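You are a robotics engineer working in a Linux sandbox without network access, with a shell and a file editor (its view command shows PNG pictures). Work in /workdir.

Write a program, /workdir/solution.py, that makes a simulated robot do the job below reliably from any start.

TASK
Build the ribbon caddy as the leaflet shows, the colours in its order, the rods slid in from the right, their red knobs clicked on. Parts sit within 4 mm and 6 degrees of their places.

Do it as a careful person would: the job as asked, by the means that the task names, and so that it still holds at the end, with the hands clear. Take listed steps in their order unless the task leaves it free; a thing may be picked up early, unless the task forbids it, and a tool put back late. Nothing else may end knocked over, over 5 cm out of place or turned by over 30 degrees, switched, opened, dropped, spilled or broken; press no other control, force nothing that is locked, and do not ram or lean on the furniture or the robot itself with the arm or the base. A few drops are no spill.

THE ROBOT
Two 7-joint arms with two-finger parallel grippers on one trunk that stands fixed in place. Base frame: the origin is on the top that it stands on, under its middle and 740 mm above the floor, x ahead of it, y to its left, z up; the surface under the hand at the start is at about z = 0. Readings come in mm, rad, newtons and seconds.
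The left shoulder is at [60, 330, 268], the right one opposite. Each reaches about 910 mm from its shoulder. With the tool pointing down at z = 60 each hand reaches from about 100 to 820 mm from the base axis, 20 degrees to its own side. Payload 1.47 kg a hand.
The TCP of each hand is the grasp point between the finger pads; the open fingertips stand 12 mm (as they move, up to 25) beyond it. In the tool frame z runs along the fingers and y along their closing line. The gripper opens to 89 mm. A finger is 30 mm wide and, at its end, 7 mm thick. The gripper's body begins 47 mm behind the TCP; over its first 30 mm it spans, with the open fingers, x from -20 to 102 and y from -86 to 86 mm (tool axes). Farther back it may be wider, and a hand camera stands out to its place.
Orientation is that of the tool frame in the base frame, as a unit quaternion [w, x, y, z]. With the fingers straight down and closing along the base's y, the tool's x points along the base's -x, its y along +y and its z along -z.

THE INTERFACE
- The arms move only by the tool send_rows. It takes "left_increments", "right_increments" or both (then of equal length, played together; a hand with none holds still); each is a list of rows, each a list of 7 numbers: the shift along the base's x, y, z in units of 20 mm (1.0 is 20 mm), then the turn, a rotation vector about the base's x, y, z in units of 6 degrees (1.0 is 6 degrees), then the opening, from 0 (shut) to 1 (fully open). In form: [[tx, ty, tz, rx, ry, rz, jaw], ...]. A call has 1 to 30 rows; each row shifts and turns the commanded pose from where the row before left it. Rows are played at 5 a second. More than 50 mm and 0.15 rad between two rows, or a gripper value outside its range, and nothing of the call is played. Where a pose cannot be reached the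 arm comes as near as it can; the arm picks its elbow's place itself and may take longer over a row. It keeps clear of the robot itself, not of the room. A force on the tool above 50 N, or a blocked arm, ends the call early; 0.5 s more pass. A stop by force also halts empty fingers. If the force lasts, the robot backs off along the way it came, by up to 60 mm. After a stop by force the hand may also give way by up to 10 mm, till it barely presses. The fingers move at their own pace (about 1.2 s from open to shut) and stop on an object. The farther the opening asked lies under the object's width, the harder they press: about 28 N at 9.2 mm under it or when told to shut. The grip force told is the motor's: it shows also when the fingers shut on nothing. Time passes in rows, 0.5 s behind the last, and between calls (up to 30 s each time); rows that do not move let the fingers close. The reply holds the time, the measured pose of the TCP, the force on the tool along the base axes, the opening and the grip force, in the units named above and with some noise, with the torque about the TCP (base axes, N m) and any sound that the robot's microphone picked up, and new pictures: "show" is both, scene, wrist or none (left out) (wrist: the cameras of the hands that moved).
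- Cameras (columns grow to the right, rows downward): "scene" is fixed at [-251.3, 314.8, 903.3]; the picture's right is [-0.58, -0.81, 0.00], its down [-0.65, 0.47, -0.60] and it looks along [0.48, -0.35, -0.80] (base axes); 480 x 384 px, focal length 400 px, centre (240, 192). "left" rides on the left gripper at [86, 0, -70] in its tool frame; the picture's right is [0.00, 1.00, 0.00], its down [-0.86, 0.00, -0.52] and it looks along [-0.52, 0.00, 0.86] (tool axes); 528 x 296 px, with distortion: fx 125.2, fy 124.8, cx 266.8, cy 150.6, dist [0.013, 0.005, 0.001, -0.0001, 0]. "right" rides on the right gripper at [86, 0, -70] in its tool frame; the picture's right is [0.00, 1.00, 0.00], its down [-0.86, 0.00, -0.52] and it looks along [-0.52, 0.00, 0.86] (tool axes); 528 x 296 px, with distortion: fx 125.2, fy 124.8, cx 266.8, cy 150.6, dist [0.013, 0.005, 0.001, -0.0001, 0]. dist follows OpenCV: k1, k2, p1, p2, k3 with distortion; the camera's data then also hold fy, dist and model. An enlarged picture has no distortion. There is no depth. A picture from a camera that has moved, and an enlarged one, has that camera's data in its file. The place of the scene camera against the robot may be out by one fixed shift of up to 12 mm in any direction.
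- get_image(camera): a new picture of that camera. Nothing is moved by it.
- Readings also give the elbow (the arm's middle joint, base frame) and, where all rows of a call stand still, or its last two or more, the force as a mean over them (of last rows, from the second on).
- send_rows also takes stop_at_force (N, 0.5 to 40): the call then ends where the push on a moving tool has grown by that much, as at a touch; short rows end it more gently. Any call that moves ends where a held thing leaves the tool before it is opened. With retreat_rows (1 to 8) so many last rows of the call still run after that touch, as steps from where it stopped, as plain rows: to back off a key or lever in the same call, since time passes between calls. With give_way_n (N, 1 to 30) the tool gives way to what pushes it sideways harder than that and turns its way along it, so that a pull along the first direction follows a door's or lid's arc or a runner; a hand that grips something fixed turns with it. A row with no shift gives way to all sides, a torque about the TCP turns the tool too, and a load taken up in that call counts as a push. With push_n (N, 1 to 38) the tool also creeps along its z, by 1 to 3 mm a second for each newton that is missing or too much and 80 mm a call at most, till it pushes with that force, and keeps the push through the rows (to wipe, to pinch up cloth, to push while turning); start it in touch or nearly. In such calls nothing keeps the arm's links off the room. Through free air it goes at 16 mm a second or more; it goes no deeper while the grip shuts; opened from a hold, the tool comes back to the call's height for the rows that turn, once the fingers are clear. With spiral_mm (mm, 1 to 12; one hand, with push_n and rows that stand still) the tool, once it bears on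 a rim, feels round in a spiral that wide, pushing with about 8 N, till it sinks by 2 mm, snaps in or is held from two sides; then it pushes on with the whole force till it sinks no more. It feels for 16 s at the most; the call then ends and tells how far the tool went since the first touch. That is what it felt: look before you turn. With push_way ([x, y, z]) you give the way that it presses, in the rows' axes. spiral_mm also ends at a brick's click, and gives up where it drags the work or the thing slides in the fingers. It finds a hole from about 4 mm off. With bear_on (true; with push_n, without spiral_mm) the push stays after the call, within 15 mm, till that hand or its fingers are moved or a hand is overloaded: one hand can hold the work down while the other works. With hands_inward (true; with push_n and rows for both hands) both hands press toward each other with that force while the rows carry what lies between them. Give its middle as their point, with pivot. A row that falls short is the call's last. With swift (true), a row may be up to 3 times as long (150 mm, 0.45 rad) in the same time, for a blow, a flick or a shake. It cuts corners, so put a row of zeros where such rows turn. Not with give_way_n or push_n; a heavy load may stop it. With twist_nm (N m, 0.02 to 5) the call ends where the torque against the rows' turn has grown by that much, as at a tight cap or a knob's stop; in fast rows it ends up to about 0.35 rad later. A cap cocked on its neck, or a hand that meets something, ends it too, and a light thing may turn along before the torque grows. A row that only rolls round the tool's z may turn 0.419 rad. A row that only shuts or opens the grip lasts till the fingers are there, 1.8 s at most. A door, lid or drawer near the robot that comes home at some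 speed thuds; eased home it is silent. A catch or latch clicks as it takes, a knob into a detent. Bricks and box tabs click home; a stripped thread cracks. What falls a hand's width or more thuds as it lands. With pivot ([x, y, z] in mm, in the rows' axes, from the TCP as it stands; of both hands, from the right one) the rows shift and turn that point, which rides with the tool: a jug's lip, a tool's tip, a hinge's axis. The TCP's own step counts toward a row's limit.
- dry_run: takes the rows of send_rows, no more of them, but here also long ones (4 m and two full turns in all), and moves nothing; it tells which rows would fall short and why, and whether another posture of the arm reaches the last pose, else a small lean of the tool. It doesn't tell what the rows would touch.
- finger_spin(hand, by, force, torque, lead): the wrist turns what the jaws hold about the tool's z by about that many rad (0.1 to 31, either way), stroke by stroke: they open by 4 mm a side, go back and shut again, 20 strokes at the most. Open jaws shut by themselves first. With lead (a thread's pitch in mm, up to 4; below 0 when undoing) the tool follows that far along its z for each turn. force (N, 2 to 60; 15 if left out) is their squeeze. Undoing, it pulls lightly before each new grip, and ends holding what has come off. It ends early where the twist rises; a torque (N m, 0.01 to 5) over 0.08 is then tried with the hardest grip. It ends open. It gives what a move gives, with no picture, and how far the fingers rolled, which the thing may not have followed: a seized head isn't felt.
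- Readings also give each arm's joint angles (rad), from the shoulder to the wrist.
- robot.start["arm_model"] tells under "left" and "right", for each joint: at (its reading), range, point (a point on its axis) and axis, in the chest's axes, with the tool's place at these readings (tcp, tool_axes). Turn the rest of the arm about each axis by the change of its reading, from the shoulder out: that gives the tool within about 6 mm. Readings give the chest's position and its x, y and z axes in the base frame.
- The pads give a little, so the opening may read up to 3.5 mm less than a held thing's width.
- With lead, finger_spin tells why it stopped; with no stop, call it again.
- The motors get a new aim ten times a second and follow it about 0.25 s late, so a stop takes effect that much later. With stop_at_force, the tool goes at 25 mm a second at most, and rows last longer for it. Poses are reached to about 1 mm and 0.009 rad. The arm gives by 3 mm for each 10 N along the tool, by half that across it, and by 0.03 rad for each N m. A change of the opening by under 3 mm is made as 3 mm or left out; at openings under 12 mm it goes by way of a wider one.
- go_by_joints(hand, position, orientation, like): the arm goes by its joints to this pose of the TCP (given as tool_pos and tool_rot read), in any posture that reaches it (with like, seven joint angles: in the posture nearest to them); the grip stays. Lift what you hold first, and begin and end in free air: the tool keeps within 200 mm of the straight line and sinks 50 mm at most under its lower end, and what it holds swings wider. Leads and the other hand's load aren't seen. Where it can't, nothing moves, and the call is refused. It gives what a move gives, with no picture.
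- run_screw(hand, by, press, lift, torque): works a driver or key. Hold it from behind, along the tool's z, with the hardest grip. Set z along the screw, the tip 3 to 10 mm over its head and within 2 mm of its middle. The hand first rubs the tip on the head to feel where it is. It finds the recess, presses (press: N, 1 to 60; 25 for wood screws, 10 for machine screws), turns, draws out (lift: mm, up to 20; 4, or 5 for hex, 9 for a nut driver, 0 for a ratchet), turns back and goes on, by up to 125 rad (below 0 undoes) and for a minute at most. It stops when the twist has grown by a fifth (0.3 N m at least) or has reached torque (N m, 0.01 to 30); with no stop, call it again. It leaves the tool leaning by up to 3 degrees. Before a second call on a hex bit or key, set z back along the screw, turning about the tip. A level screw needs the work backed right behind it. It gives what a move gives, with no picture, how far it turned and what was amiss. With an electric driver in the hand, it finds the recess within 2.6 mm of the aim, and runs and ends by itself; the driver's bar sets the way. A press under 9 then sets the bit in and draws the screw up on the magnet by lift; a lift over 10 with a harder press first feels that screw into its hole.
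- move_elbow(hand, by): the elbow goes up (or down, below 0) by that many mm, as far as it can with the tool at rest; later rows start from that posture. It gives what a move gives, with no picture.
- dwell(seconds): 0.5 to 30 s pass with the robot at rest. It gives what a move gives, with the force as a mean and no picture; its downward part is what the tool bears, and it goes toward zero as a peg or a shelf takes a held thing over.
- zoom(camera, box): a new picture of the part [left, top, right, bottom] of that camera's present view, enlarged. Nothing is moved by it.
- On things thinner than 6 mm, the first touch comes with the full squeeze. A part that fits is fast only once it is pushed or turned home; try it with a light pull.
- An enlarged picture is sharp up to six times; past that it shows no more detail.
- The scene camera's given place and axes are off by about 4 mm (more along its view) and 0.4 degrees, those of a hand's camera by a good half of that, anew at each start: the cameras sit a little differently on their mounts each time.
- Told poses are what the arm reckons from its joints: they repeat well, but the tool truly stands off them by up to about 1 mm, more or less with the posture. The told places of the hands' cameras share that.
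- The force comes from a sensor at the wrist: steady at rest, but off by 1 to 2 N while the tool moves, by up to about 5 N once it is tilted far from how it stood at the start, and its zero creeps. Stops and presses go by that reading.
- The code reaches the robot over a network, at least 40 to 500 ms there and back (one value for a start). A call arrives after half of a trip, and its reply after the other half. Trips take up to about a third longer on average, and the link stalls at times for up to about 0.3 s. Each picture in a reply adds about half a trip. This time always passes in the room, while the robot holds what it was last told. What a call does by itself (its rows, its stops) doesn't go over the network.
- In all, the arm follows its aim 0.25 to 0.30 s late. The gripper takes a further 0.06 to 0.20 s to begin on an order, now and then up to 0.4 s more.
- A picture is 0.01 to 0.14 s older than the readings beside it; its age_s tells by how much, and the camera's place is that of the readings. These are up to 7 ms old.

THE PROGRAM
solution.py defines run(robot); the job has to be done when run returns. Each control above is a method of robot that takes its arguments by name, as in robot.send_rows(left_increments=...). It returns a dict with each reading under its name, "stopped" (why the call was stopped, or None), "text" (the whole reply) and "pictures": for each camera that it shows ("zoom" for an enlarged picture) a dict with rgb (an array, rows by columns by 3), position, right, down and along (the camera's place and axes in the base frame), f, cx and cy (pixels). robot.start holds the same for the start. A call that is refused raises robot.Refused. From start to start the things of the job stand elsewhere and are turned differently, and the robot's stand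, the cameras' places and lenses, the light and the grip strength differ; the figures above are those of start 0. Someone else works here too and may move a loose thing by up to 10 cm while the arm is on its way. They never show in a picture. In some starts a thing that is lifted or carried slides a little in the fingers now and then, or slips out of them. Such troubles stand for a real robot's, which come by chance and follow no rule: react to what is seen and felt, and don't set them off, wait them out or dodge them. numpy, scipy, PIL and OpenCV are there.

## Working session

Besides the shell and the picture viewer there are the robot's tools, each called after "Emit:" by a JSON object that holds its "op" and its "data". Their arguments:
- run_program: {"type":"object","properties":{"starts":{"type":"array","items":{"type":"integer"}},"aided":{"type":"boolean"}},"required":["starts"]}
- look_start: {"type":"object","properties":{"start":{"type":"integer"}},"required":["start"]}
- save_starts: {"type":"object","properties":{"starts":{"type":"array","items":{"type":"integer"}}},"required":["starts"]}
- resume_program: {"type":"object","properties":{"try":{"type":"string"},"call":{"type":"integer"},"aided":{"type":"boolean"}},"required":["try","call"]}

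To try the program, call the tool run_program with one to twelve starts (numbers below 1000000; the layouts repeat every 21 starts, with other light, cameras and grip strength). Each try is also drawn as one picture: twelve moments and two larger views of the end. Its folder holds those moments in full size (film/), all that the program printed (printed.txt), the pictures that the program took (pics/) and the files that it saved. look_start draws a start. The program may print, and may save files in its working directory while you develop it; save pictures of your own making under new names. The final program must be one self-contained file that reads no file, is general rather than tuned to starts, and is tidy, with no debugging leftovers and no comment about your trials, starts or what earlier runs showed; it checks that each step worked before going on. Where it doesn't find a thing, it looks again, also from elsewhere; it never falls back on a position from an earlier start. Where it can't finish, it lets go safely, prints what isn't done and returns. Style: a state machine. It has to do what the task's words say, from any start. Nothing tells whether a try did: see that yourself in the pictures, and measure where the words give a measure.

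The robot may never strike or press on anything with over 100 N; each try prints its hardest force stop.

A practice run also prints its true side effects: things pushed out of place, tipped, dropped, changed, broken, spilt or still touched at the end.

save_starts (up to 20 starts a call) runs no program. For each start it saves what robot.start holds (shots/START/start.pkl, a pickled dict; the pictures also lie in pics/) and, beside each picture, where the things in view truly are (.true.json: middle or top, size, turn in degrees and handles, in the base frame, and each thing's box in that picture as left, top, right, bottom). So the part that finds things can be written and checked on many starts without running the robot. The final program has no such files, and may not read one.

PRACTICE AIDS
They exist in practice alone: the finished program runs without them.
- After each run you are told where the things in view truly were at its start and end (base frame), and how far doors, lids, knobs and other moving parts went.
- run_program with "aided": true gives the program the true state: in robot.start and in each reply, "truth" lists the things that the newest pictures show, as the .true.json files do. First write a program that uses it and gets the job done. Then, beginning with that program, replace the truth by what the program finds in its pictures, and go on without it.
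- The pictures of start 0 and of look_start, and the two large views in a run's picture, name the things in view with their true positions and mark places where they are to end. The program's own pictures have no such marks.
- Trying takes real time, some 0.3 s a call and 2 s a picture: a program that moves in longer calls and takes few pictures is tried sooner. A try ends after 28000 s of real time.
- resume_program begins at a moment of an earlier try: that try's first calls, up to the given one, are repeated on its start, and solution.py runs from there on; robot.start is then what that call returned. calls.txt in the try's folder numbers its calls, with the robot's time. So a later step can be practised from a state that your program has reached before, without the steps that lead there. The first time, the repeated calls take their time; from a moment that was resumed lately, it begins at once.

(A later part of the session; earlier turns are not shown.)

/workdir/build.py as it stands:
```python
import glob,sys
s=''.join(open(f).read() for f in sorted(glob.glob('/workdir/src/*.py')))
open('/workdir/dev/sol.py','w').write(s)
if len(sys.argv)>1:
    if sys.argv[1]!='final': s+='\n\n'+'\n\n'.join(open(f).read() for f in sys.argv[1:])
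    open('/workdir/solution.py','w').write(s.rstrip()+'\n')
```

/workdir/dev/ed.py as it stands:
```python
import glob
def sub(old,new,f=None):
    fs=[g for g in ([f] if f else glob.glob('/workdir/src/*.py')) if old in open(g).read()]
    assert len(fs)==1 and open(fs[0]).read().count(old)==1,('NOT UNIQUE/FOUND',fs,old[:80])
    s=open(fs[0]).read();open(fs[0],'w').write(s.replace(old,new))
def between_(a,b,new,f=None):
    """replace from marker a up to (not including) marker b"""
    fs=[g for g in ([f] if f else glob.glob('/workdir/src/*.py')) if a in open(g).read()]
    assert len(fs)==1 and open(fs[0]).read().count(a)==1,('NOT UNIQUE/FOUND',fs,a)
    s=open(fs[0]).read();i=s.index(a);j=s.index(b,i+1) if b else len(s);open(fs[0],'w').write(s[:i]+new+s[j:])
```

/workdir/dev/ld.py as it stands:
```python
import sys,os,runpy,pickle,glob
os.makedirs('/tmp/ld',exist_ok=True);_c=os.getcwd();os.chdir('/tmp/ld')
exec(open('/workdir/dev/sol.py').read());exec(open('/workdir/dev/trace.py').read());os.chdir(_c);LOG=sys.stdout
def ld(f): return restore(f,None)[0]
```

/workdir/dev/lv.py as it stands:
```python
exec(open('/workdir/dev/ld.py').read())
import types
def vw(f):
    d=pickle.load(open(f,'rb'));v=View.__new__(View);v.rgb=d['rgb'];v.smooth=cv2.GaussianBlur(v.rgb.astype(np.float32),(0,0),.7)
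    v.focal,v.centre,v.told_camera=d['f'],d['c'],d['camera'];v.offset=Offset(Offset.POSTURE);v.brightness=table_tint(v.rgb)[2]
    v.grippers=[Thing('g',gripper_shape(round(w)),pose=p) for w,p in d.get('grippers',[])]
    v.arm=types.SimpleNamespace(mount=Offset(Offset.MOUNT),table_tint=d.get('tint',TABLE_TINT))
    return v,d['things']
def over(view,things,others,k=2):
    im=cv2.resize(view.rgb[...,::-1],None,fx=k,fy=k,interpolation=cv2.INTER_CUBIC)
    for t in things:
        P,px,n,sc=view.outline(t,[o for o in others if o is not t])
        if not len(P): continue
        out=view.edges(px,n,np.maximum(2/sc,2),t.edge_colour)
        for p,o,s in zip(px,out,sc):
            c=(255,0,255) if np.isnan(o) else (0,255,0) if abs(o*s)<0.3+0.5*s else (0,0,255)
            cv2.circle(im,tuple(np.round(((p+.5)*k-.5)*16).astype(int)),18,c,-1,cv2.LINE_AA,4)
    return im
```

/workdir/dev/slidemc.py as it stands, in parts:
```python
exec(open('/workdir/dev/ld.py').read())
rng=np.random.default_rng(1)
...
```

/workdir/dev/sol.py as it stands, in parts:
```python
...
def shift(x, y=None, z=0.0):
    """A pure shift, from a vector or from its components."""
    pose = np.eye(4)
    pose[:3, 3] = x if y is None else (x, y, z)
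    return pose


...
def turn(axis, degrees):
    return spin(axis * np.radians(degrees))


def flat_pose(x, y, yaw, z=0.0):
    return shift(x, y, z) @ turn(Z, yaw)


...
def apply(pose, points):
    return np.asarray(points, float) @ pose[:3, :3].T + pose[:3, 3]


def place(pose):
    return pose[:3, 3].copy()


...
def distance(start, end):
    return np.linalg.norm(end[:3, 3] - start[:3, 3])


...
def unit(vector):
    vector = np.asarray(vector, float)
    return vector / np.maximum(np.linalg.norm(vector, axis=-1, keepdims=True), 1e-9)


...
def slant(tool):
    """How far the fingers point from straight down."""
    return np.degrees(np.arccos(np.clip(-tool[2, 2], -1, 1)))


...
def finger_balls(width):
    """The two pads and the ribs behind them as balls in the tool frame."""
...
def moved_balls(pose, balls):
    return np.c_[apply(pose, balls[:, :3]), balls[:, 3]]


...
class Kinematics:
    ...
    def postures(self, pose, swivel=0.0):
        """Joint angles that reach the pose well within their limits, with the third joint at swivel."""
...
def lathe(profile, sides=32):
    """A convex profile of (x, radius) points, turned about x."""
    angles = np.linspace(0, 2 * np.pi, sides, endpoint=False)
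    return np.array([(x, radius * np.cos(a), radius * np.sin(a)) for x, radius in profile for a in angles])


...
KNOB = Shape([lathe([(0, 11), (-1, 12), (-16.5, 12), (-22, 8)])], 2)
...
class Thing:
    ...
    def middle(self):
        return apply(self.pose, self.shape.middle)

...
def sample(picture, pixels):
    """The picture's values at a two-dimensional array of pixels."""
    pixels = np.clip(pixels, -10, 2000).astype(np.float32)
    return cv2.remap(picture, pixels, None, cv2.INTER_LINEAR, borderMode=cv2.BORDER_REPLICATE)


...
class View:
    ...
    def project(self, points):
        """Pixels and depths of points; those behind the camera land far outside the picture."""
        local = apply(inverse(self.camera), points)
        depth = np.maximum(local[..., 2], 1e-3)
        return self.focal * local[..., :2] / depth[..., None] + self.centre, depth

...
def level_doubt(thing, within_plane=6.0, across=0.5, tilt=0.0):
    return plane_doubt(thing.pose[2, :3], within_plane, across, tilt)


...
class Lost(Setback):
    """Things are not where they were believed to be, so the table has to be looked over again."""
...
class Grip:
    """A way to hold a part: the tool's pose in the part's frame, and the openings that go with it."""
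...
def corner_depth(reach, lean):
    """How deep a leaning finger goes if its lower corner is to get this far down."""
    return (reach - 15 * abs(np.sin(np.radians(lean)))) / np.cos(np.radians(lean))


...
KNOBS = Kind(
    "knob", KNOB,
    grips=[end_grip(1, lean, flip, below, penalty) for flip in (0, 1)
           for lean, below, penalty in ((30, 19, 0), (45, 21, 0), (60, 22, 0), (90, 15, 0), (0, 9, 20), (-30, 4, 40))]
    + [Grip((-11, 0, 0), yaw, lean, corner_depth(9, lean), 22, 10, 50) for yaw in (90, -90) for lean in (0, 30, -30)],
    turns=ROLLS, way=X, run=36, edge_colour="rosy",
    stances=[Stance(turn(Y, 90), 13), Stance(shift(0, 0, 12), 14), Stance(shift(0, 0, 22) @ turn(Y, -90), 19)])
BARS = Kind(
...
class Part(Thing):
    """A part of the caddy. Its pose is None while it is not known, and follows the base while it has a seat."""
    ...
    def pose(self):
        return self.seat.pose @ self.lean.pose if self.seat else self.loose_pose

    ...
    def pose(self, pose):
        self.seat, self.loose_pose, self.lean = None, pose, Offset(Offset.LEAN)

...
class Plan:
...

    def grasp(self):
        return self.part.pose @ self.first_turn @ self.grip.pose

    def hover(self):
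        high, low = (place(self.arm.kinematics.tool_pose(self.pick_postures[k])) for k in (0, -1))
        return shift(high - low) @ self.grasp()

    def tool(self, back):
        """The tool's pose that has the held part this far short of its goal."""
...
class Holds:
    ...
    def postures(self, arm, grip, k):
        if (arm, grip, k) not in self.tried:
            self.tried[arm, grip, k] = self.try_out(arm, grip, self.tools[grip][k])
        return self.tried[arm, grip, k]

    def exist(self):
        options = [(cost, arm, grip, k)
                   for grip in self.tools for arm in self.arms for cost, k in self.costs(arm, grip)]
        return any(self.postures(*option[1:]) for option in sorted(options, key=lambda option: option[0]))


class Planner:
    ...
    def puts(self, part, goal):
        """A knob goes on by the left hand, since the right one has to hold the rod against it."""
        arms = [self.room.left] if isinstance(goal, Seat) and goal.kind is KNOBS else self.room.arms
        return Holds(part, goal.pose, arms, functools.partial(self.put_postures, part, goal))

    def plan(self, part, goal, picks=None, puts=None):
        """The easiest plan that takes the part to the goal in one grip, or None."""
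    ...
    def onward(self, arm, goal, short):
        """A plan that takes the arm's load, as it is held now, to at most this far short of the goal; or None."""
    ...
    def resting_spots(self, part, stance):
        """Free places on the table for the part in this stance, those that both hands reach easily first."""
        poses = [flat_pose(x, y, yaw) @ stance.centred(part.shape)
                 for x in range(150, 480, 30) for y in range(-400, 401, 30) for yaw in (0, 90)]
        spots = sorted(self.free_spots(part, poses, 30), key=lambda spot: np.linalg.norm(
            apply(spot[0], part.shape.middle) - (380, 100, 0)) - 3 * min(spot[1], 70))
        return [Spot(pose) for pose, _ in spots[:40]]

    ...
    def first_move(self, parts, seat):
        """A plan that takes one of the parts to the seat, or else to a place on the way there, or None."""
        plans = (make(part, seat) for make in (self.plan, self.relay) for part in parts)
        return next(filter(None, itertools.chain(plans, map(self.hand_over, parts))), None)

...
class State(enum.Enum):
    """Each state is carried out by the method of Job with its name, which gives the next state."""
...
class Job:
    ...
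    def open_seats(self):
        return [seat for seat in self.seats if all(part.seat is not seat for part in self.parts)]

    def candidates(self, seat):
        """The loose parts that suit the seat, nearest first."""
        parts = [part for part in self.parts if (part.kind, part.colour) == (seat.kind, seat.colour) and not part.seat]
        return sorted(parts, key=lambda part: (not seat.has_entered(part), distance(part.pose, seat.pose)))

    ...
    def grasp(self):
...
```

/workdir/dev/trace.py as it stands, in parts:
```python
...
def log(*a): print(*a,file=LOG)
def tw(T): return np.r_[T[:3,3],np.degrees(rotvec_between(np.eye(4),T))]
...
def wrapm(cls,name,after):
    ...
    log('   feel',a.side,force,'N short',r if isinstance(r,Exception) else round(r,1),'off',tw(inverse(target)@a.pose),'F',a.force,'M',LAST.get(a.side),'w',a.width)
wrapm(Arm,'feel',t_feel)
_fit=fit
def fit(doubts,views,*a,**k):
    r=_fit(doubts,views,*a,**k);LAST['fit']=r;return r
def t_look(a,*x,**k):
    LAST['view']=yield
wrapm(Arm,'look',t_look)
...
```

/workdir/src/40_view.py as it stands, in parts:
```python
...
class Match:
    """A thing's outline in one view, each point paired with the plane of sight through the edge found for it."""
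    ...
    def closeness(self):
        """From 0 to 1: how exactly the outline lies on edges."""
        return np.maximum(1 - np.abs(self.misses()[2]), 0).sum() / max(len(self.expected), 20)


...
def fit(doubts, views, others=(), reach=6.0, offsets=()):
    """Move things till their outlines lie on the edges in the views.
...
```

```bash
cd /workdir && rm -rf /tmp/src_bak8 && cp -r src /tmp/src_bak8 && python3 - <<'E'
exec(open('/workdir/dev/ed.py').read())
sub('''    def grasp(self):
        return self.part.pose @ self.first_turn @ self.grip.pose
''','''    def grasp(self):
        """The tool's pose for the grip, a little less deep where the shutting fingers would catch on a holder."""
        tool, holder = self.first_turn @ self.grip.pose, self.part.holder
        if holder.pose is not None and distance(holder.pose, self.part.pose) < 15:
            gap = holder.gap(moved_balls(holder.pose @ tool, finger_balls(self.grip.width)))
            tool = tool @ shift(0, 0, np.clip(gap, -2, 0))
        return self.part.pose @ tool
''')
sub('''    + [Grip((-11, 0, 0), yaw, lean, corner_depth(9, lean), 22, 10, 50) for yaw in (90, -90) for lean in (0, 30, -30)],
''','''    + [Grip((-11, 0, 0), yaw, lean, corner_depth(9, lean), 22, 10, 50) for yaw in (90, -90) for lean in (0, 30, -30)]
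    + [Grip((-9.5, 0, 0.5), yaw, lean, 0, 24, 10, 60) for yaw, lean in ((0, -45), (180, 45))],
''')
sub('''wrapm(Arm,'feel',t_feel)
''','''wrapm(Arm,'feel',t_feel)
def t_open(a,w):
    f=a.force;yield
    if w==0: log('   shut',a.side,'dF',a.force-f,'w',a.width)
wrapm(Arm,'set_opening',t_open)
''','/workdir/dev/trace.py')
E
python3 build.py; cat > /tmp/k.py <<'E'
exec(open('/workdir/dev/ld.py').read())
import time
j=ld('runs/050_start94/s0858_CHOOSE.pkl');seat=j.open_seats()[0];k=j.candidates(seat)[0]
def show(p): return p and '%s%d/%.0f/%.0f->%s'%(p.arm.side[0],p.part.kind.grips.index(p.grip),slant(p.grasp()),slant(p.goal.pose@p.last_turn@p.grip.pose),getattr(p.goal,'name',tw(p.goal.pose).round()))
print([ (i,round(slant(k.pose@g.pose))) for i,g in enumerate(KNOBS.grips)])
t=time.time();print(show(j.planner.first_move([k],seat)),time.time()-t)
rng=np.random.default_rng(0);n=0
while n<6:
    k.pose=flat_pose(rng.uniform(150,480),rng.uniform(-550,550),0)@KNOBS.stances[2].pose
    if j.room.gap(moved_balls(k.pose,KNOB.balls),[k],table=False)<15: continue
    n+=1;t=time.time();print(k.middle().round(),show(j.planner.first_move([k],seat)),round(time.time()-t),flush=True)
E
python3 /tmp/k.py
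```

```text
[(0, 120), (1, 135), (2, 150), (3, 180), (4, 90), (5, 60), (6, 120), (7, 135), (8, 150), (9, 180), (10, 90), (11, 60), (12, 90), (13, 90), (14, 90), (15, 90), (16, 90), (17, 90), (18, 45), (19, 45)]
None 113.21012544631958
[ 164. -532.   11.] None 119
[ 419. -547.   11.] None 104
[ 433. -513.   11.] None 148
Still running in the background as job /tmp/bash_jobs.1000/cf5b7ccf8a10 (pid 12838).
```

```bash
cd /workdir && kill -- -$(cat /tmp/bash_jobs.1000/cf5b7ccf8a10/pid); cat > /tmp/k2.py <<'E'
exec(open('/workdir/dev/ld.py').read())
import time
j=ld('runs/050_start94/s0858_CHOOSE.pkl');seat=j.open_seats()[0];k=j.candidates(seat)[0];pl=j.planner
def show(p): return p and '%s%d/%.0f/%.0f->%s'%(p.arm.side[0],p.part.kind.grips.index(p.grip),slant(p.grasp()),slant(p.goal.pose@p.last_turn@p.grip.pose),getattr(p.goal,'name',tw(p.goal.pose).round()))
picks=pl.picks(k);puts=pl.puts(k,seat)
print(picks.exist(),puts.exist())
for h in (picks,puts):
  for a in h.arms:
    print(a.side,{i:[t for t in h.tools[g] if h.postures(a,g,t)] for i,g in enumerate(KNOBS.grips) if h.tools[g]})
present=k.pose
for s in pl.resting_spots(k,KNOBS.stances[1])[:8]:
    k.pose=s.pose;o=pl.plan(k,seat,puts=puts);so=show(o);k.pose=present
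    print(tw(s.pose).round(),so,show(pl.plan(k,s,picks=picks)),flush=True)
E
time python3 /tmp/k2.py
```

```text
True True
left {5: [], 11: [], 18: [14, 15, 16, 17, 18, 19, 20, 21], 19: []}
right {5: [], 11: [], 18: [4, 5, 6, 7, 8, 9, 10, 11, 12, 14, 15, 16, 17, 18, 19, 20, 21, 22], 19: []}
left {0: [0, 20, 21, 22, 23], 1: [0, 21, 22, 23], 2: [0, 1, 22, 23], 4: [23], 5: [], 6: [0, 20, 21, 22, 23], 7: [21, 22, 23], 8: [], 10: [1, 23], 11: [], 12: [], 13: [], 14: [], 15: [], 16: [], 17: [], 18: [], 19: []}
[461. 110.  12.   0.   0.   0.] l4/0/15->front knob None
[450. 121.  12.   0.   0.  90.] l10/0/15->front knob None
[461.  80.  12.   0.   0.   0.] l4/0/15->front knob None
[450.  91.  12.   0.   0.  90.] l10/0/15->front knob None
[461. 140.  12.   0.   0.   0.] l4/0/15->front knob None
[450. 151.  12.   0.   0.  90.] l10/0/15->front knob None
[431. 110.  12.   0.   0.   0.] l4/0/15->front knob None
[420. 121.  12.   0.   0.  90.] l10/0/15->front knob None
real	0m9.731s
user	0m9.808s
sys	0m0.096s
```

```bash
cd /workdir && python3 - <<'E'
exec(open('/workdir/dev/ed.py').read())
sub('''    + [Grip((-9.5, 0, 0.5), yaw, lean, 0, 24, 10, 60) for yaw, lean in ((0, -45), (180, 45))],
''','''    + [Grip((-7.5, 0, -3), 0, -30, 0, 24, 10, 60), Grip((-13, 0, 2.5), 180, 60, 0, 24, 10, 60)],
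''')
E
python3 build.py; timeout 400 python3 /tmp/k.py
```

```text
[(0, 120), (1, 135), (2, 150), (3, 180), (4, 90), (5, 60), (6, 120), (7, 135), (8, 150), (9, 180), (10, 90), (11, 60), (12, 90), (13, 90), (14, 90), (15, 90), (16, 90), (17, 90), (18, 60), (19, 30)]
r18/60/30->[450. 121.  12.   0.   0.  90.] 94.99037551879883
[ 164. -532.   11.] r18/60/30->[450. 121.  12.   0.   0.  90.] 96
[ 419. -547.   11.] r18/60/30->[450. 121.  12.   0.   0.  90.] 90
[ 433. -513.   11.] r18/60/30->[450. 121.  12.   0.   0.  90.] 92
```

```bash
cd /workdir && ls runs/050_start94/s0967* && echo "dict(resume='050_start94/s0320_CHOOSE.pkl',more=1)" > dev/cfg.txt && python3 build.py dev/trace.py
```

```text
runs/050_start94/s0967_CHOOSE.pkl
```

Emit:
{"op": "resume_program", "data": {"try": "050_start94", "call": 320}}

```text
start 94: the program ran to its end; ended at 576 s after 28 calls; force stops 0; side effects: none; picture: runs/051_start94/film.png
truly, at the start (base frame, mm): caddy base middle [204.0, 71.0, 20.0], turned -109.0 degrees; end panel middle [286.0, -146.0, 40.0], turned -3.0 degrees; slotted bar middle [420.0, 360.0, 12.0], turned -90.0 degrees; end panel middle [284.0, -194.0, 40.0], turned -3.0 degrees; slotted bar middle [478.0, 339.0, 12.0], turned -95.0 degrees; satin ribbon reel middle [351.0, 387.0, 31.0], turned -177.0 degrees; satin ribbon reel middle [192.0, 380.0, 31.0], turned -164.0 degrees; satin ribbon reel middle [356.0, 299.0, 31.0], turned -177.0 degrees; satin ribbon reel middle [168.0, 464.0, 31.0], turned -164.0 degrees; satin ribbon reel middle [347.0, 475.0, 31.0], turned -177.0 degrees; satin ribbon reel middle [205.0, 337.0, 31.0], turned -164.0 degrees; satin ribbon reel middle [354.0, 343.0, 31.0], turned -177.0 degrees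; satin ribbon reel middle [180.0, 422.0, 31.0], turned -164.0 degrees; satin ribbon reel middle [349.0, 431.0, 31.0], turned -177.0 degrees; satin ribbon reel middle [217.0, 295.0, 31.0], turned -164.0 degrees; reel rod middle [417.0, -187.0, 17.0], turned 179.0 degrees
truly, at the end (base frame, mm): caddy base middle [275.0, 61.0, 20.0], turned -90.0 degrees; end panel middle [275.0, 170.0, 46.0], turned 0.0 degrees; slotted bar middle [420.0, 360.0, 12.0], turned -90.0 degrees; end panel middle [275.0, -48.0, 46.0], turned 0.0 degrees; slotted bar middle [478.0, 339.0, 12.0], turned -95.0 degrees; satin ribbon reel middle [351.0, 387.0, 31.0], turned -177.0 degrees; satin ribbon reel middle [190.0, 380.0, 31.0], turned 15.0 degrees; satin ribbon reel middle [356.0, 299.0, 31.0], turned -177.0 degrees; satin ribbon reel middle [167.0, 465.0, 31.0], turned 15.0 degrees; satin ribbon reel middle [347.0, 475.0, 31.0], turned 3.0 degrees; satin ribbon reel middle [314.0, 137.0, 51.0], turned 0.0 degrees; satin ribbon reel middle [314.0, 98.0, 51.0], turned 0.0 degrees; satin ribbon reel middle [314.0, 62.0, 51.0], turned 0.0 degrees; satin ribbon reel middle [314.0, 24.0, 51.0], turned 0.0 degrees; satin ribbon reel middle [314.0, -16.0, 51.0], turned 0.0 degrees; reel rod middle [417.0, -187.0, 17.0], turned 179.0 degrees
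```

```bash
cd /workdir && cut -c1-220 runs/051_start94/log.txt; cat > dev/xknob.py <<'E'
def hook(job,robot):
    todo=[1,2];old=Job.choose;flag=[0]
    def choose(self):
        if any(a.load for a in self.room.arms): return old(self)
        seat=self.open_seats()[0];k=self.candidates(seat)[0];pl=self.planner
        if todo:
            picks=pl.picks(k)
            self.plan=next(filter(None,(pl.plan(k,s,picks=picks) for s in pl.resting_spots(k,KNOBS.stances[todo.pop(0)]))))
            return State.APPROACH
        if not flag[0]:
            flag[0]=1;raise Lost(k,'forced')
        return old(self)
    Job.choose=choose
E
echo "dict(resume='050_start94/s0967_CHOOSE.pkl',more=1)" > dev/cfg.txt && python3 build.py dev/trace.py dev/xknob.py
```

```text
[320 0s] CHOOSE
  PLAN black reel [218. 294.  31.] -> black reel [314. -16.  51.] right grip 0 slant 15/0 [ 0.95  1.01  0.5   1.15 -0.22  1.2  -0.48] [ 0.89  0.09  0.    2.48 -0.    0.56 -0.68]
[320 0s] APPROACH
   confirm black reel 0.79 fill 0.97 [-1.18 -3.99  0.07  0.   -0.   -0.5 ] d 1
   confirm black reel 0.84 fill 0.97 [ 0.27 -0.08  0.16 -0.    0.   -0.08] d 2
[328 546s] GRASP
   feel right 8 N short -0.9 off [-0.05  0.3   0.9   0.17 -0.02  0.1 ] F [0.4 0.8 1.4] M [-0.1   0.02  0.06] w 64.4
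   confirm black reel 0.95 fill 0.96 [ 0.15 -0.03  0.31  0.    0.    0.12] d 3
   shut right dF [ 1.3 -0.5  3. ] w 53.4
[333 556s] CARRY
[335 560s] ALIGN
   confirm base 0.97 fill 0.96 [-0.52 -0.4   0.16 -0.   -0.   -0.12] d 4
   feel right 6 N short 0.2 off [ 0.43 -0.18 -0.17  0.04 -0.01 -0.19] F [ 0.5 -0.3  1. ] M [0.04 0.09 0.02] w 53.4
   measure base 0.96 [ 1.04 -0.21  0.09 -0.04 -0.05 -0.03] part 1.00 fill 0.99 [ 0.03 -0.04  0.03 -0.   -0.02 -0.01] rel [73.68 39.74 90.67] lean [0. 0.] d [5, 6]
[339 564s] LOWER
   feel right 5 N short 5.0 off [-0.47 -0.1  -4.96  0.08 -0.08  0.  ] F [-0.1 -0.4  1.9] M [0.03 0.05 0.03] w 53.4
[346 576s] VERIFY
   measure base 0.92 [-0.44  0.24  0.09 -0.01 -0.02  0.16] part 0.78 fill 0.83 [ 0.31  0.44  0.12 -0.06  0.14 -1.01] rel [76.88 38.98 51.01] lean [0. 0.] d [7, 8]
END 348 575.7 missing ['red reel', 'orange reel', 'yellow reel', 'green reel', 'teal reel', 'back rod', 'front rod', 'back knob', 'front knob', 'back bar', 'front bar']
```

Emit:
{"op": "resume_program", "data": {"try": "050_start94", "call": 967}}

```text
start 94: the program crashed; ended at 1553 s after 0 calls; force stops 0; side effects: none; picture: runs/052_start94/film.png
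truly, at the start (base frame, mm): caddy base middle [204.0, 71.0, 20.0], turned -109.0 degrees; end panel middle [286.0, -146.0, 40.0], turned -3.0 degrees; slotted bar middle [420.0, 360.0, 12.0], turned -90.0 degrees; end panel middle [284.0, -194.0, 40.0], turned -3.0 degrees; slotted bar middle [478.0, 339.0, 12.0], turned -95.0 degrees; satin ribbon reel middle [351.0, 387.0, 31.0], turned -177.0 degrees; satin ribbon reel middle [192.0, 380.0, 31.0], turned -164.0 degrees; satin ribbon reel middle [356.0, 299.0, 31.0], turned -177.0 degrees; satin ribbon reel middle [168.0, 464.0, 31.0], turned -164.0 degrees; satin ribbon reel middle [347.0, 475.0, 31.0], turned -177.0 degrees; satin ribbon reel middle [205.0, 337.0, 31.0], turned -164.0 degrees; satin ribbon reel middle [354.0, 343.0, 31.0], turned -177.0 degrees; satin ribbon reel middle [180.0, 422.0, 31.0], turned -164.0 degrees; satin ribbon reel middle [349.0, 431.0, 31.0], turned -177.0 degrees; satin ribbon reel middle [217.0, 295.0, 31.0], turned -164.0 degrees; reel rod middle [417.0, -187.0, 17.0], turned 179.0 degrees
truly, at the end (base frame, mm): caddy base middle [275.0, 63.0, 20.0], turned -90.0 degrees; end panel middle [274.0, 172.0, 46.0], turned 0.0 degrees; slotted bar middle [420.0, 360.0, 12.0], turned -90.0 degrees; end panel middle [276.0, -48.0, 46.0], turned 0.0 degrees; slotted bar middle [478.0, 339.0, 12.0], turned -95.0 degrees; satin ribbon reel middle [235.0, 139.0, 51.0], turned 0.0 degrees; satin ribbon reel middle [235.0, 102.0, 51.0], turned -180.0 degrees; satin ribbon reel middle [236.0, 64.0, 51.0], turned -180.0 degrees; satin ribbon reel middle [236.0, 26.0, 51.0], turned 0.0 degrees; satin ribbon reel middle [236.0, -14.0, 51.0], turned 0.0 degrees; satin ribbon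 reel middle [314.0, 139.0, 51.0], turned 0.0 degrees; satin ribbon reel middle [314.0, 101.0, 51.0], turned 0.0 degrees; satin ribbon reel middle [314.0, 64.0, 51.0], turned 0.0 degrees; satin ribbon reel middle [314.0, 26.0, 51.0], turned 0.0 degrees; satin ribbon reel middle [315.0, -18.0, 57.0], turned 71.0 degrees; reel rod middle [312.0, -130.0, 37.0], turned -55.0 degrees
Traceback (most recent call last):
  File "solution.py", line 2533, in run
    new=job.step(state)
  File "solution.py", line 2020, in step
    return getattr(self, state.name.lower())()
           ~~~~~~~~~~~~~~~~~~~~~~~~~~~~~~~~~^^
  File "solution.py", line 2559, in choose
    self.plan=next(filter(None,(pl.plan(k,s,picks=picks) for s in pl.resting_spots(k,KNOBS.stances[todo.pop(0)]))))
              ~~~~^^^^^^^^^^^^^^^^^^^^^^^^^^^^^^^^^^^^^^^^^^^^^^^^^^^^^^^^^^^^^^^^^^^^^^^^^^^^^^^^^^^^^^^^^^^^^^^^^
StopIteration
```

```bash
cd /workdir && cat > dev/xknob.py <<'E'
def hook(job,robot):
    todo=[0,'lost',2,'lost',1,'lost']
    def choose(self):
        pl=self.planner
        k=next(p for p in self.parts if p.kind is KNOBS)
        for a in self.room.arms:
            if a.load:
                self.plan=next(filter(None,(pl.onward(a,s,12) for s in pl.resting_spots(k,KNOBS.stances[1]))))
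                return State.CARRY
        if not todo: return State.DONE
        t=todo.pop(0)
        if t=='lost': raise Lost(k,'forced')
        picks=pl.picks(k)
        self.plan=next(filter(None,(pl.plan(k,s,picks=picks) for s in pl.resting_spots(k,KNOBS.stances[t]))))
        self.first=t==0
        return State.APPROACH
    Job.choose=choose
    og=Job.grasp
    def grasp(self):
        r=og(self);return State.CHOOSE if self.first else r
    Job.grasp=grasp
    for i in (3,9): KNOBS.grips[i].penalty=500
E
echo "dict()" > dev/cfg.txt && python3 build.py dev/trace.py dev/xknob.py
```

```text
(no output)
```

Emit:
{"op": "run_program", "data": {"starts": [94], "aided": true}}

```text
start 94: the program crashed; ended at 147 s after 85 calls; force stops 0; side effects: rc knob1 is still touched; picture: runs/053_start94/film.png
truly, at the start (base frame, mm): caddy base middle [204.0, 71.0, 20.0], turned -109.0 degrees; end panel middle [286.0, -146.0, 40.0], turned -3.0 degrees; slotted bar middle [420.0, 360.0, 12.0], turned -90.0 degrees; end panel middle [284.0, -194.0, 40.0], turned -3.0 degrees; slotted bar middle [478.0, 339.0, 12.0], turned -95.0 degrees; satin ribbon reel middle [351.0, 387.0, 31.0], turned -177.0 degrees; satin ribbon reel middle [192.0, 380.0, 31.0], turned -164.0 degrees; satin ribbon reel middle [356.0, 299.0, 31.0], turned -177.0 degrees; satin ribbon reel middle [168.0, 464.0, 31.0], turned -164.0 degrees; satin ribbon reel middle [347.0, 475.0, 31.0], turned -177.0 degrees; satin ribbon reel middle [205.0, 337.0, 31.0], turned -164.0 degrees; satin ribbon reel middle [354.0, 343.0, 31.0], turned -177.0 degrees; satin ribbon reel middle [180.0, 422.0, 31.0], turned -164.0 degrees; satin ribbon reel middle [349.0, 431.0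, 31.0], turned -177.0 degrees; satin ribbon reel middle [217.0, 295.0, 31.0], turned -164.0 degrees; reel rod middle [417.0, -187.0, 17.0], turned 179.0 degrees
truly, at the end (base frame, mm): caddy base middle [204.0, 71.0, 20.0], turned -109.0 degrees; end panel middle [286.0, -146.0, 40.0], turned -3.0 degrees; slotted bar middle [420.0, 360.0, 12.0], turned -90.0 degrees; end panel middle [284.0, -194.0, 40.0], turned -3.0 degrees; slotted bar middle [478.0, 339.0, 12.0], turned -95.0 degrees; satin ribbon reel middle [351.0, 387.0, 31.0], turned -177.0 degrees; satin ribbon reel middle [192.0, 380.0, 31.0], turned -164.0 degrees; satin ribbon reel middle [356.0, 299.0, 31.0], turned -177.0 degrees; satin ribbon reel middle [168.0, 464.0, 31.0], turned -164.0 degrees; satin ribbon reel middle [347.0, 475.0, 31.0], turned -177.0 degrees; satin ribbon reel middle [205.0, 337.0, 31.0], turned -164.0 degrees; satin ribbon reel middle [354.0, 343.0, 31.0], turned -177.0 degrees; satin ribbon reel middle [180.0, 422.0, 31.0], turned -164.0 degrees; satin ribbon reel middle [349.0, 431.0, 31.0], turned -177.0 degrees; satin ribbon reel middle [217.0, 295.0, 31.0], turned -164.0 degrees; reel rod middle [417.0, -187.0, 17.0], turned 179.0 degrees
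Traceback (most recent call last):
  File "solution.py", line 2533, in run
    new=job.step(state)
  File "solution.py", line 2020, in step
    return getattr(self, state.name.lower())()
           ~~~~~~~~~~~~~~~~~~~~~~~~~~~~~~~~~^^
  File "solution.py", line 2559, in choose
    self.plan=next(filter(None,(pl.onward(a,s,12) for s in pl.resting_spots(k,KNOBS.stances[1]))))
              ~~~~^^^^^^^^^^^^^^^^^^^^^^^^^^^^^^^^^^^^^^^^^^^^^^^^^^^^^^^^^^^^^^^^^^^^^^^^^^^^^^^^
StopIteration
```

```bash
cd /workdir && grep PLAN runs/053_start94/log.txt | cut -c1-120; ls runs/053_start94/s*; cat > /tmp/k3.py <<'E'
exec(open('/workdir/dev/ld.py').read())
j=ld(sorted(glob.glob('runs/053_start94/s*CHOOSE.pkl'))[0]);pl=j.planner;k=next(p for p in j.parts if p.kind is KNOBS)
s=pl.resting_spots(k,KNOBS.stances[1])[0];s.pose=shift(0,0,12)@s.pose
for h in (pl.picks(k),pl.puts(k,s)):
  for a in h.arms: print(a.side,[i for i,g in enumerate(KNOBS.grips) if any(h.postures(a,g,t) for t in h.tools[g])])
E
python3 /tmp/k3.py
```

```text
  PLAN knob [ 249. -366.   11.] -> spot [420. 110.   0.] left grip 8 slant 30/30 [ 1.17  1.06  0.    1.06  0.62  0.98 -1
runs/053_start94/s0072_CHOOSE.pkl
runs/053_start94/s0072_FIND_PARTS.pkl
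runs/053_start94/s0085_CHOOSE.pkl
runs/053_start94/solution.py
left [2, 7, 8]
right [2, 6, 7, 8]
left [0, 1, 4, 10, 11, 12, 13, 14, 15, 16, 17]
right [0, 1, 4, 10, 11, 12, 13, 14, 15, 16, 17]
```

```bash
cd /workdir && sed -i 's/pl.onward(a,s,12) for s in/pl.onward(a,s,h) for h in (16,25,40,60) for s in/; s/for i in (3,9)/for i in (3,6,7,8,9)/' dev/xknob.py && python3 build.py dev/trace.py dev/xknob.py
```

```text
(no output)
```

Emit:
{"op": "run_program", "data": {"starts": [94], "aided": true}}

```text
start 94: the program ran to its end; ended at 417 s after 273 calls; force stops 0; side effects: none; picture: runs/054_start94/film.png
truly, at the start (base frame, mm): caddy base middle [204.0, 71.0, 20.0], turned -109.0 degrees; end panel middle [286.0, -146.0, 40.0], turned -3.0 degrees; slotted bar middle [420.0, 360.0, 12.0], turned -90.0 degrees; end panel middle [284.0, -194.0, 40.0], turned -3.0 degrees; slotted bar middle [478.0, 339.0, 12.0], turned -95.0 degrees; satin ribbon reel middle [351.0, 387.0, 31.0], turned -177.0 degrees; satin ribbon reel middle [192.0, 380.0, 31.0], turned -164.0 degrees; satin ribbon reel middle [356.0, 299.0, 31.0], turned -177.0 degrees; satin ribbon reel middle [168.0, 464.0, 31.0], turned -164.0 degrees; satin ribbon reel middle [347.0, 475.0, 31.0], turned -177.0 degrees; satin ribbon reel middle [205.0, 337.0, 31.0], turned -164.0 degrees; satin ribbon reel middle [354.0, 343.0, 31.0], turned -177.0 degrees; satin ribbon reel middle [180.0, 422.0, 31.0], turned -164.0 degrees; satin ribbon reel middle [349.0, 431.0, 31.0], turned -177.0 degrees; satin ribbon reel middle [217.0, 295.0, 31.0], turned -164.0 degrees; reel rod middle [417.0, -187.0, 17.0], turned 179.0 degrees
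truly, at the end (base frame, mm): caddy base middle [204.0, 71.0, 20.0], turned -109.0 degrees; end panel middle [286.0, -146.0, 40.0], turned -3.0 degrees; slotted bar middle [420.0, 360.0, 12.0], turned -90.0 degrees; end panel middle [284.0, -194.0, 40.0], turned -3.0 degrees; slotted bar middle [478.0, 339.0, 12.0], turned -95.0 degrees; satin ribbon reel middle [351.0, 387.0, 31.0], turned -177.0 degrees; satin ribbon reel middle [192.0, 380.0, 31.0], turned -164.0 degrees; satin ribbon reel middle [356.0, 299.0, 31.0], turned -177.0 degrees; satin ribbon reel middle [168.0, 464.0, 31.0], turned -164.0 degrees; satin ribbon reel middle [347.0, 475.0, 31.0], turned -177.0 degrees; satin ribbon reel middle [205.0, 337.0, 31.0], turned -164.0 degrees; satin ribbon reel middle [354.0, 343.0, 31.0], turned -177.0 degrees; satin ribbon reel middle [180.0, 422.0, 31.0], turned -164.0 degrees; satin ribbon reel middle [349.0, 431.0, 31.0], turned -177.0 degrees; satin ribbon reel middle [217.0, 295.0, 31.0], turned -164.0 degrees; reel rod middle [417.0, -187.0, 17.0], turned 179.0 degrees
CHOOSE: the knob forced
CHOOSE: the knob forced
APPROACH: the knob lies the other way round
CHOOSE: the knob forced
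```

```bash
cd /workdir; grep -i "knob\|^\[\|shut\|feel" runs/054_start94/log.txt | cut -c1-170
```

```text
[0 0s] SURVEY
[46 53s] CALIBRATE
[72 96s] FIND_PARTS
   find knob 14 0.86 [ 249. -366.   11.] s0 | 0.85 [ 349. -291.   11.] s0
   find knob 14 0.85 [ 349. -291.   11.] s0 | 0.06 [336. 371.  11.] s0
[72 96s] CHOOSE
  PLAN knob [ 249. -366.   11.] -> spot [420. 110.   0.] left grip 2 slant 30/30 [1.17 1.06 0.   1.06 0.62 0.98 1.46] [0.5  0.18 0.   2.54 1.45 0.37 0.96]
[72 96s] APPROACH
   confirm knob 0.94 fill 0.87 [ 0.02 -0.24  0.24  0.54 -0.   -0.  ] d 1
   confirm knob 0.94 fill 0.93 [ 0.    0.09  0.45  0.22 -0.   -0.  ] d 2
[80 139s] GRASP
   feel left 8 N short 0.4 off [-0.16 -0.04 -0.37 -0.14 -0.09 -0.2 ] F [-0.8 -0.5 -0.3] M [ 0.06 -0.08 -0.01] w 38.2
   confirm knob 0.84 fill 0.86 [-0.29  0.41  0.71 -0.02 -0.    0.  ] d 3
   shut left dF [-0.1 -0.2  0.7] w 24.2
[85 148s] CHOOSE
[85 148s] CARRY
[87 152s] SET_DOWN
   feel left 5 N short 25.1 off [ 20.74  -6.45 -12.7   -0.19   0.13   0.42] F [1.4 4.3 1.5] M [-0.34  0.17  0.26] w 24.2
   confirm knob 1.00 fill 0.91 [-1.04  5.29 -0.01  0.    0.    0.9 ] d 4
[92 161s] CHOOSE
  !! CHOOSE the knob forced
[92 161s] RECOVER
[92 161s] SURVEY
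[137 212s] FIND_PARTS
   find knob 14 0.90 [415. 109.  12.] s1 | 0.05 [338. 365.  11.] s0
   find knob 2 0.89 [414. 109.  12.] s1
[143 229s] CHOOSE
  PLAN knob [414. 109.  12.] -> spot [420. 110.  22.] left grip 18 slant 30/60 [0.4  0.18 0.   2.53 1.2  0.51 0.9 ] [ 1.01  0.62  0.    2.04 -0.91  1.32  2.7 ]
[143 229s] APPROACH
   confirm knob 1.00 fill 0.99 [-0.25 -0.4  -0.03  0.   -0.   -0.73] d 5
   confirm knob 0.96 fill 0.99 [-0.11  0.06 -0.05  0.   -0.    0.06] d 6
[150 244s] GRASP
   feel left 8 N short 0.2 off [-0.36 -0.17 -0.12  0.15  0.    0.09] F [-1.4 -0.7 -0.8] M [ 0.03 -0.2   0.1 ] w 33.9
   confirm knob 1.00 fill 0.98 [-1.5   0.29  0.25  0.   -0.    0.1 ] d 7
   shut left dF [ 0.1 -0.1  0. ] w 24.2
[155 253s] CARRY
[157 257s] SET_DOWN
   feel left 5 N short 9.4 off [ 8.27  0.16 -4.48  0.25  0.29 -0.46] F [1.1 4.2 0.6] M [-0.29  0.14 -0.15] w 24.2
   confirm knob 1.00 fill 0.97 [-0.03 -0.32 -0.3   2.67 -0.    0.  ] d 8
[162 267s] CHOOSE
  !! CHOOSE the knob forced
[162 267s] RECOVER
[162 267s] SURVEY
[207 318s] FIND_PARTS
   find knob 14 0.91 [421. 109.  11.] s2 | 0.02 [355. 363.  11.] s2
   find knob 2 0.94 [420. 110.  11.] s2
[213 332s] CHOOSE
  PLAN knob [420. 110.  11.] -> spot [420. 121.  12.] left grip 18 slant 60/30 [ 0.99  0.68  0.    1.92 -0.8   1.4   2.7 ] [0.39 0.2  0.   2.51 1.17 0.53 0.9 ]
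[213 332s] APPROACH
   confirm knob 1.00 fill 0.97 [-0.04 -0.35  0.27  0.57 -0.    0.  ] d 9
   confirm knob 1.00 fill 0.97 [-0.04  0.22 -0.13  0.07 -0.    0.  ] d 10
  !! APPROACH the knob lies the other way round
[221 348s] RECOVER
[222 350s] CHOOSE
  !! CHOOSE the knob forced
[222 350s] RECOVER
[222 350s] SURVEY
[267 402s] FIND_PARTS
   find knob 14 0.93 [421. 109.  11.] s2 | 0.04 [337. 363.  11.] s0
   find knob 2 0.92 [421. 110.  11.] s2
[273 417s] CHOOSE
END 273 416.8 missing ['left panel', 'right panel', 'blue reel', 'purple reel', 'pink reel', 'white reel', 'black reel', 'red reel', 'orange reel', 'yellow reel', 'green 
```

```bash
cd /workdir && python3 build.py && cat > /tmp/t.py <<'E'
exec(open('/workdir/dev/lv.py').read())
ims=[]
for f in ('054_start94/d002','054_start94/d009','054_start94/d010'):
    v,th=vw('runs/%s.pkl'%f);k=Part(KNOBS,'red',th[0][2]);row=[]
    for g in (k.pose,k.pose@shift(2*KNOB.middle)@turn(Z,180)):
        k.pose=g;fit({k:level_doubt(k,3)},[v],[],3);print(f,tw(k.pose),k.pose[2,0],Match(v,k,[],1.5).closeness());row.append(over(v,[k],[]))
    ims.append(np.hstack(row))
cv2.imwrite('/tmp/m.png',cv2.resize(np.vstack(ims),None,fx=.7,fy=.7))
E
python3 /tmp/t.py; grep -n "def closeness" -B22 -A8 src/40_view.py
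```

```text
054_start94/d002 [ 248.47 -366.1     0.11 -122.37   10.08  122.37] -1.0 0.8326046473512001
054_start94/d002 [ 251.79 -363.71   21.97   -8.16  -89.73   -8.16] 1.0 0.5274421938600552
054_start94/d009 [420.61 109.54  22.14  65.08 -71.87  65.08] 1.0 0.694005287823932
054_start94/d009 [421.2  110.99   0.18  73.39  66.54 -73.39] -1.0 0.8368924481889763
054_start94/d010 [420.42 109.75  22.08  65.01 -71.91  65.01] 1.0 0.7154934973524941
054_start94/d010 [420.96 111.06   0.14  73.78  66.27 -73.78] -1.0 0.8347033989587658
180-
181-    def __init__(self, view, thing, others, reach):
182-        self.view, self.thing, self.body = view, thing, thing.carrier or thing
183-        points, pixels, normals, scale = view.outline(thing, others)
184-        out = view.edges(pixels, normals, np.maximum(reach / scale, 2.0), thing.edge_colour) if len(points) else scale
185-        found = np.isfinite(out)
186-        pixels = pixels + np.nan_to_num(out)[:, None] * normals
187-        self.expected = unit(np.cross(view.rays(pixels), view.rays(pixels + normals[:, ::-1] * (1, -1))))
188-        self.points = apply(inverse(thing.pose), points[found])
189-        self.planes = self.expected[found] @ view.camera[:3, :3]
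190-        self.noise = 0.1 + 0.5 * scale[found]
191-
192-    def misses(self):
193-        """The points and the planes' normals in the base frame, and how far each point is off its plane."""
194-        points, planes = apply(self.thing.pose, self.points), self.planes @ self.view.camera[:3, :3].T
195-        return points, planes, ((points - place(self.view.camera)) * planes).sum(1)
196-
197-    def borne_out(self):
198-        """The normals of the planes on which their points now lie."""
199-        _, planes, miss = self.misses()
200-        return planes[np.abs(miss) < 0.4 + 2 * self.noise]
201-
202:    def closeness(self):
203-        """From 0 to 1: how exactly the outline lies on edges."""
204-        return np.maximum(1 - np.abs(self.misses()[2]), 0).sum() / max(len(self.expected), 20)
205-
206-
207-def outline_share(matches):
208-    """The share of an outline that lies on edges.
209-
210-    The worst direction counts by half, since the sides of a long thing still fit when it has moved along them.
```

View /tmp/m.png

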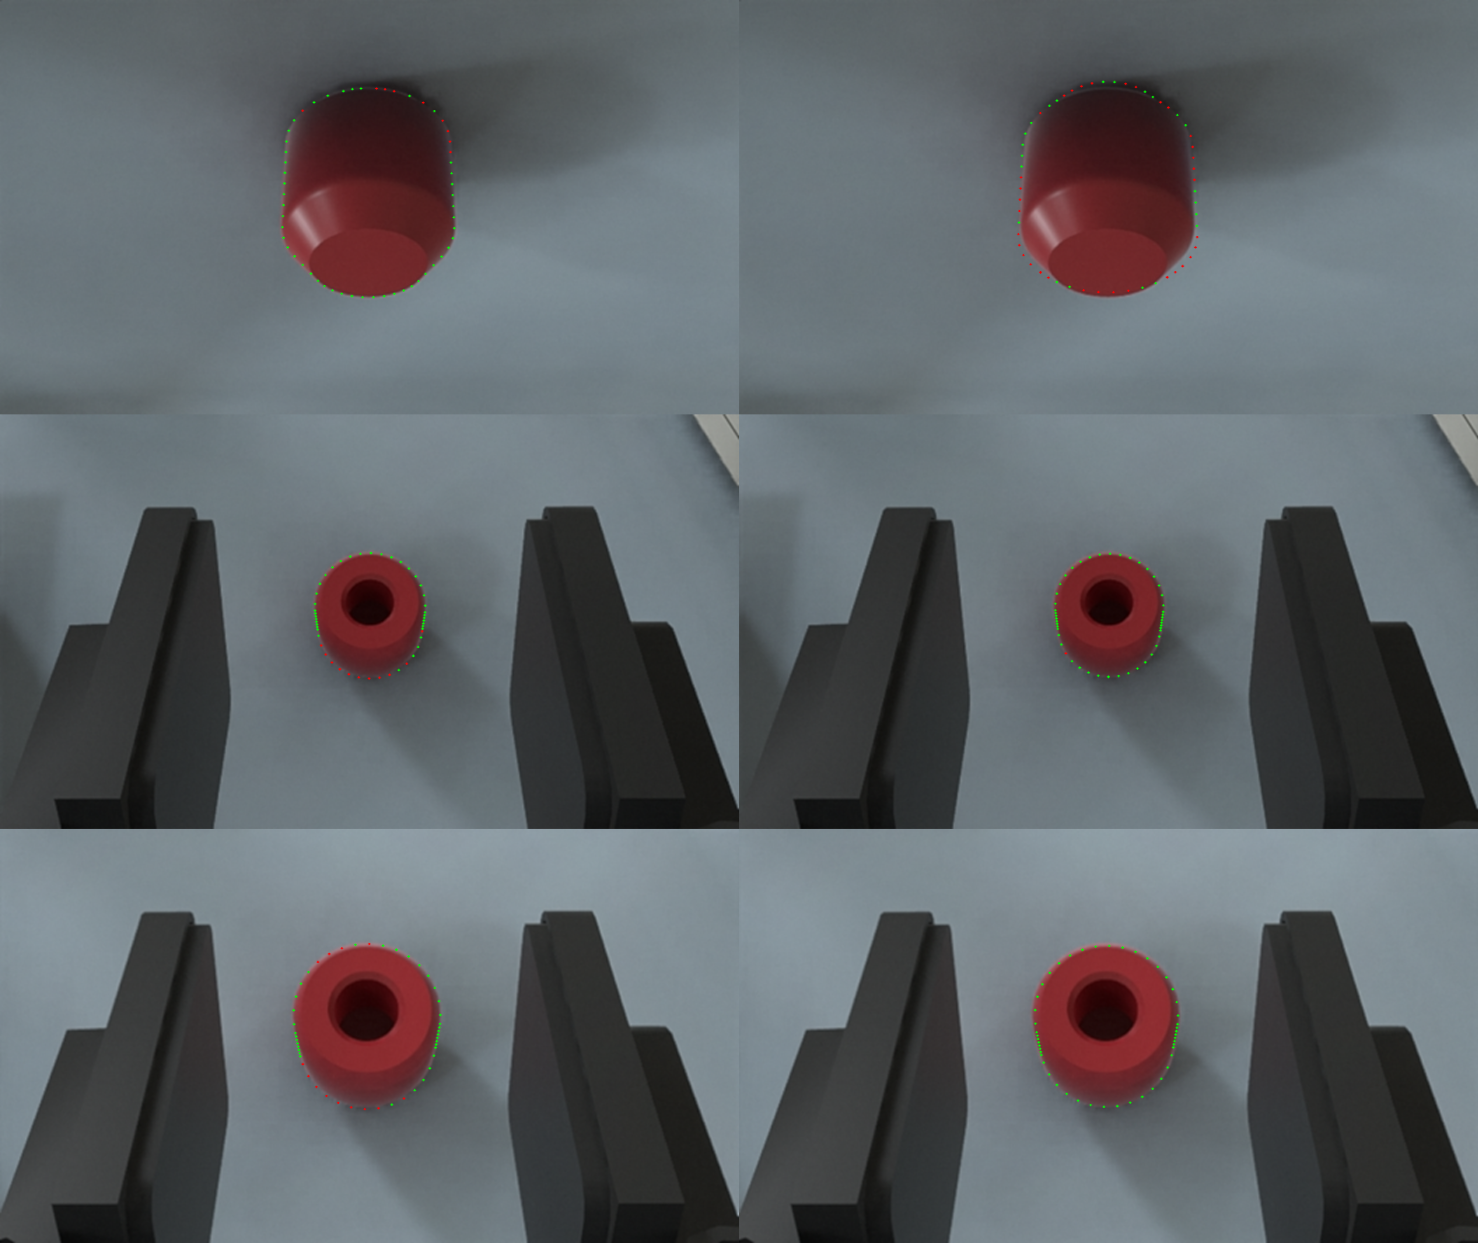

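```bash
cd /workdir && cat > /tmp/t.py <<'E'
exec(open('/workdir/dev/lv.py').read())
import re
out=[]
for f in sorted(glob.glob('runs/0[3-5]*/log.txt')):
    st=None
    for l in open(f):
        if l.startswith('['): st=l.split()[-1]
        if st=='APPROACH' and 'confirm knob' in l:
            p=f[:-7]+'d%03d.pkl'%int(l.split()[-1])
            if not os.path.exists(p) or float(l.split()[2])<0.4: continue
            v,th=vw(p);k=Part(KNOBS,'red',th[0][2])
            fl=k.pose@shift(2*KNOB.middle)@turn(Z,180)
            facing=unit(place(v.camera)-k.middle())@k.pose[:3,0]
            near=k.pose if facing>0 else fl
            m,r=(np.median(sample(v.smooth,v.project(apply(near,lathe([(0,r)])))[0][None])[...,0]) for r in (2.5,7.5))
            out.append((round(facing,2),round(m/r,2),round(k.pose[2,0]),p[5:]))
out.sort();print(len(out))
a=np.array([o[:2] for o in out],float)
for lo in np.arange(-1,1,.1):
    s=a[(a[:,0]>=lo)&(a[:,0]<lo+.1)]
    if len(s): print('%.1f'%lo,len(s),s[:,1].min().round(2),s[:,1].max().round(2))
print([o for o in out if o[0]>0.3])
E
python3 /tmp/t.py | sed 's/np.float[0-9]*//g'
```

```text
318
-1.0 181 0.96 1.02
-0.9 28 0.99 1.02
-0.8 42 0.99 1.05
-0.7 22 0.98 1.07
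-0.6 22 0.98 1.1
-0.5 3 0.99 1.12
-0.1 2 1.14 1.14
-0.0 4 0.94 1.15
0.3 5 0.5 1.07
0.4 2 0.81 0.84
0.5 3 0.49 0.84
0.7 1 0.48 0.48
0.8 1 0.49 0.49
0.9 2 0.26 0.28
[((0.37), (0.87), 0, '041_start33/d042.pkl'), ((0.38), (0.5), 0, '042_start33/d003.pkl'), ((0.38), (0.86), 0, '041_start33/d060.pkl'), ((0.39), (1.03), 0, '041_start33/d005.pkl'), ((0.39), (1.07), 0, '041_start33/d028.pkl'), ((0.48), (0.84), 0, '041_start33/d029.pkl'), ((0.49), (0.81), 0, '041_start33/d043.pkl'), ((0.5), (0.49), 0, '042_start33/d004.pkl'), ((0.5), (0.82), 0, '041_start33/d061.pkl'), ((0.5), (0.84), 0, '041_start33/d006.pkl'), ((0.7), (0.48), 0, '054_start94/d005.pkl'), ((0.82), (0.49), 0, '054_start94/d006.pkl'), ((0.95), (0.26), 1, '054_start94/d009.pkl'), ((0.96), (0.28), 1, '054_start94/d010.pkl')]
```

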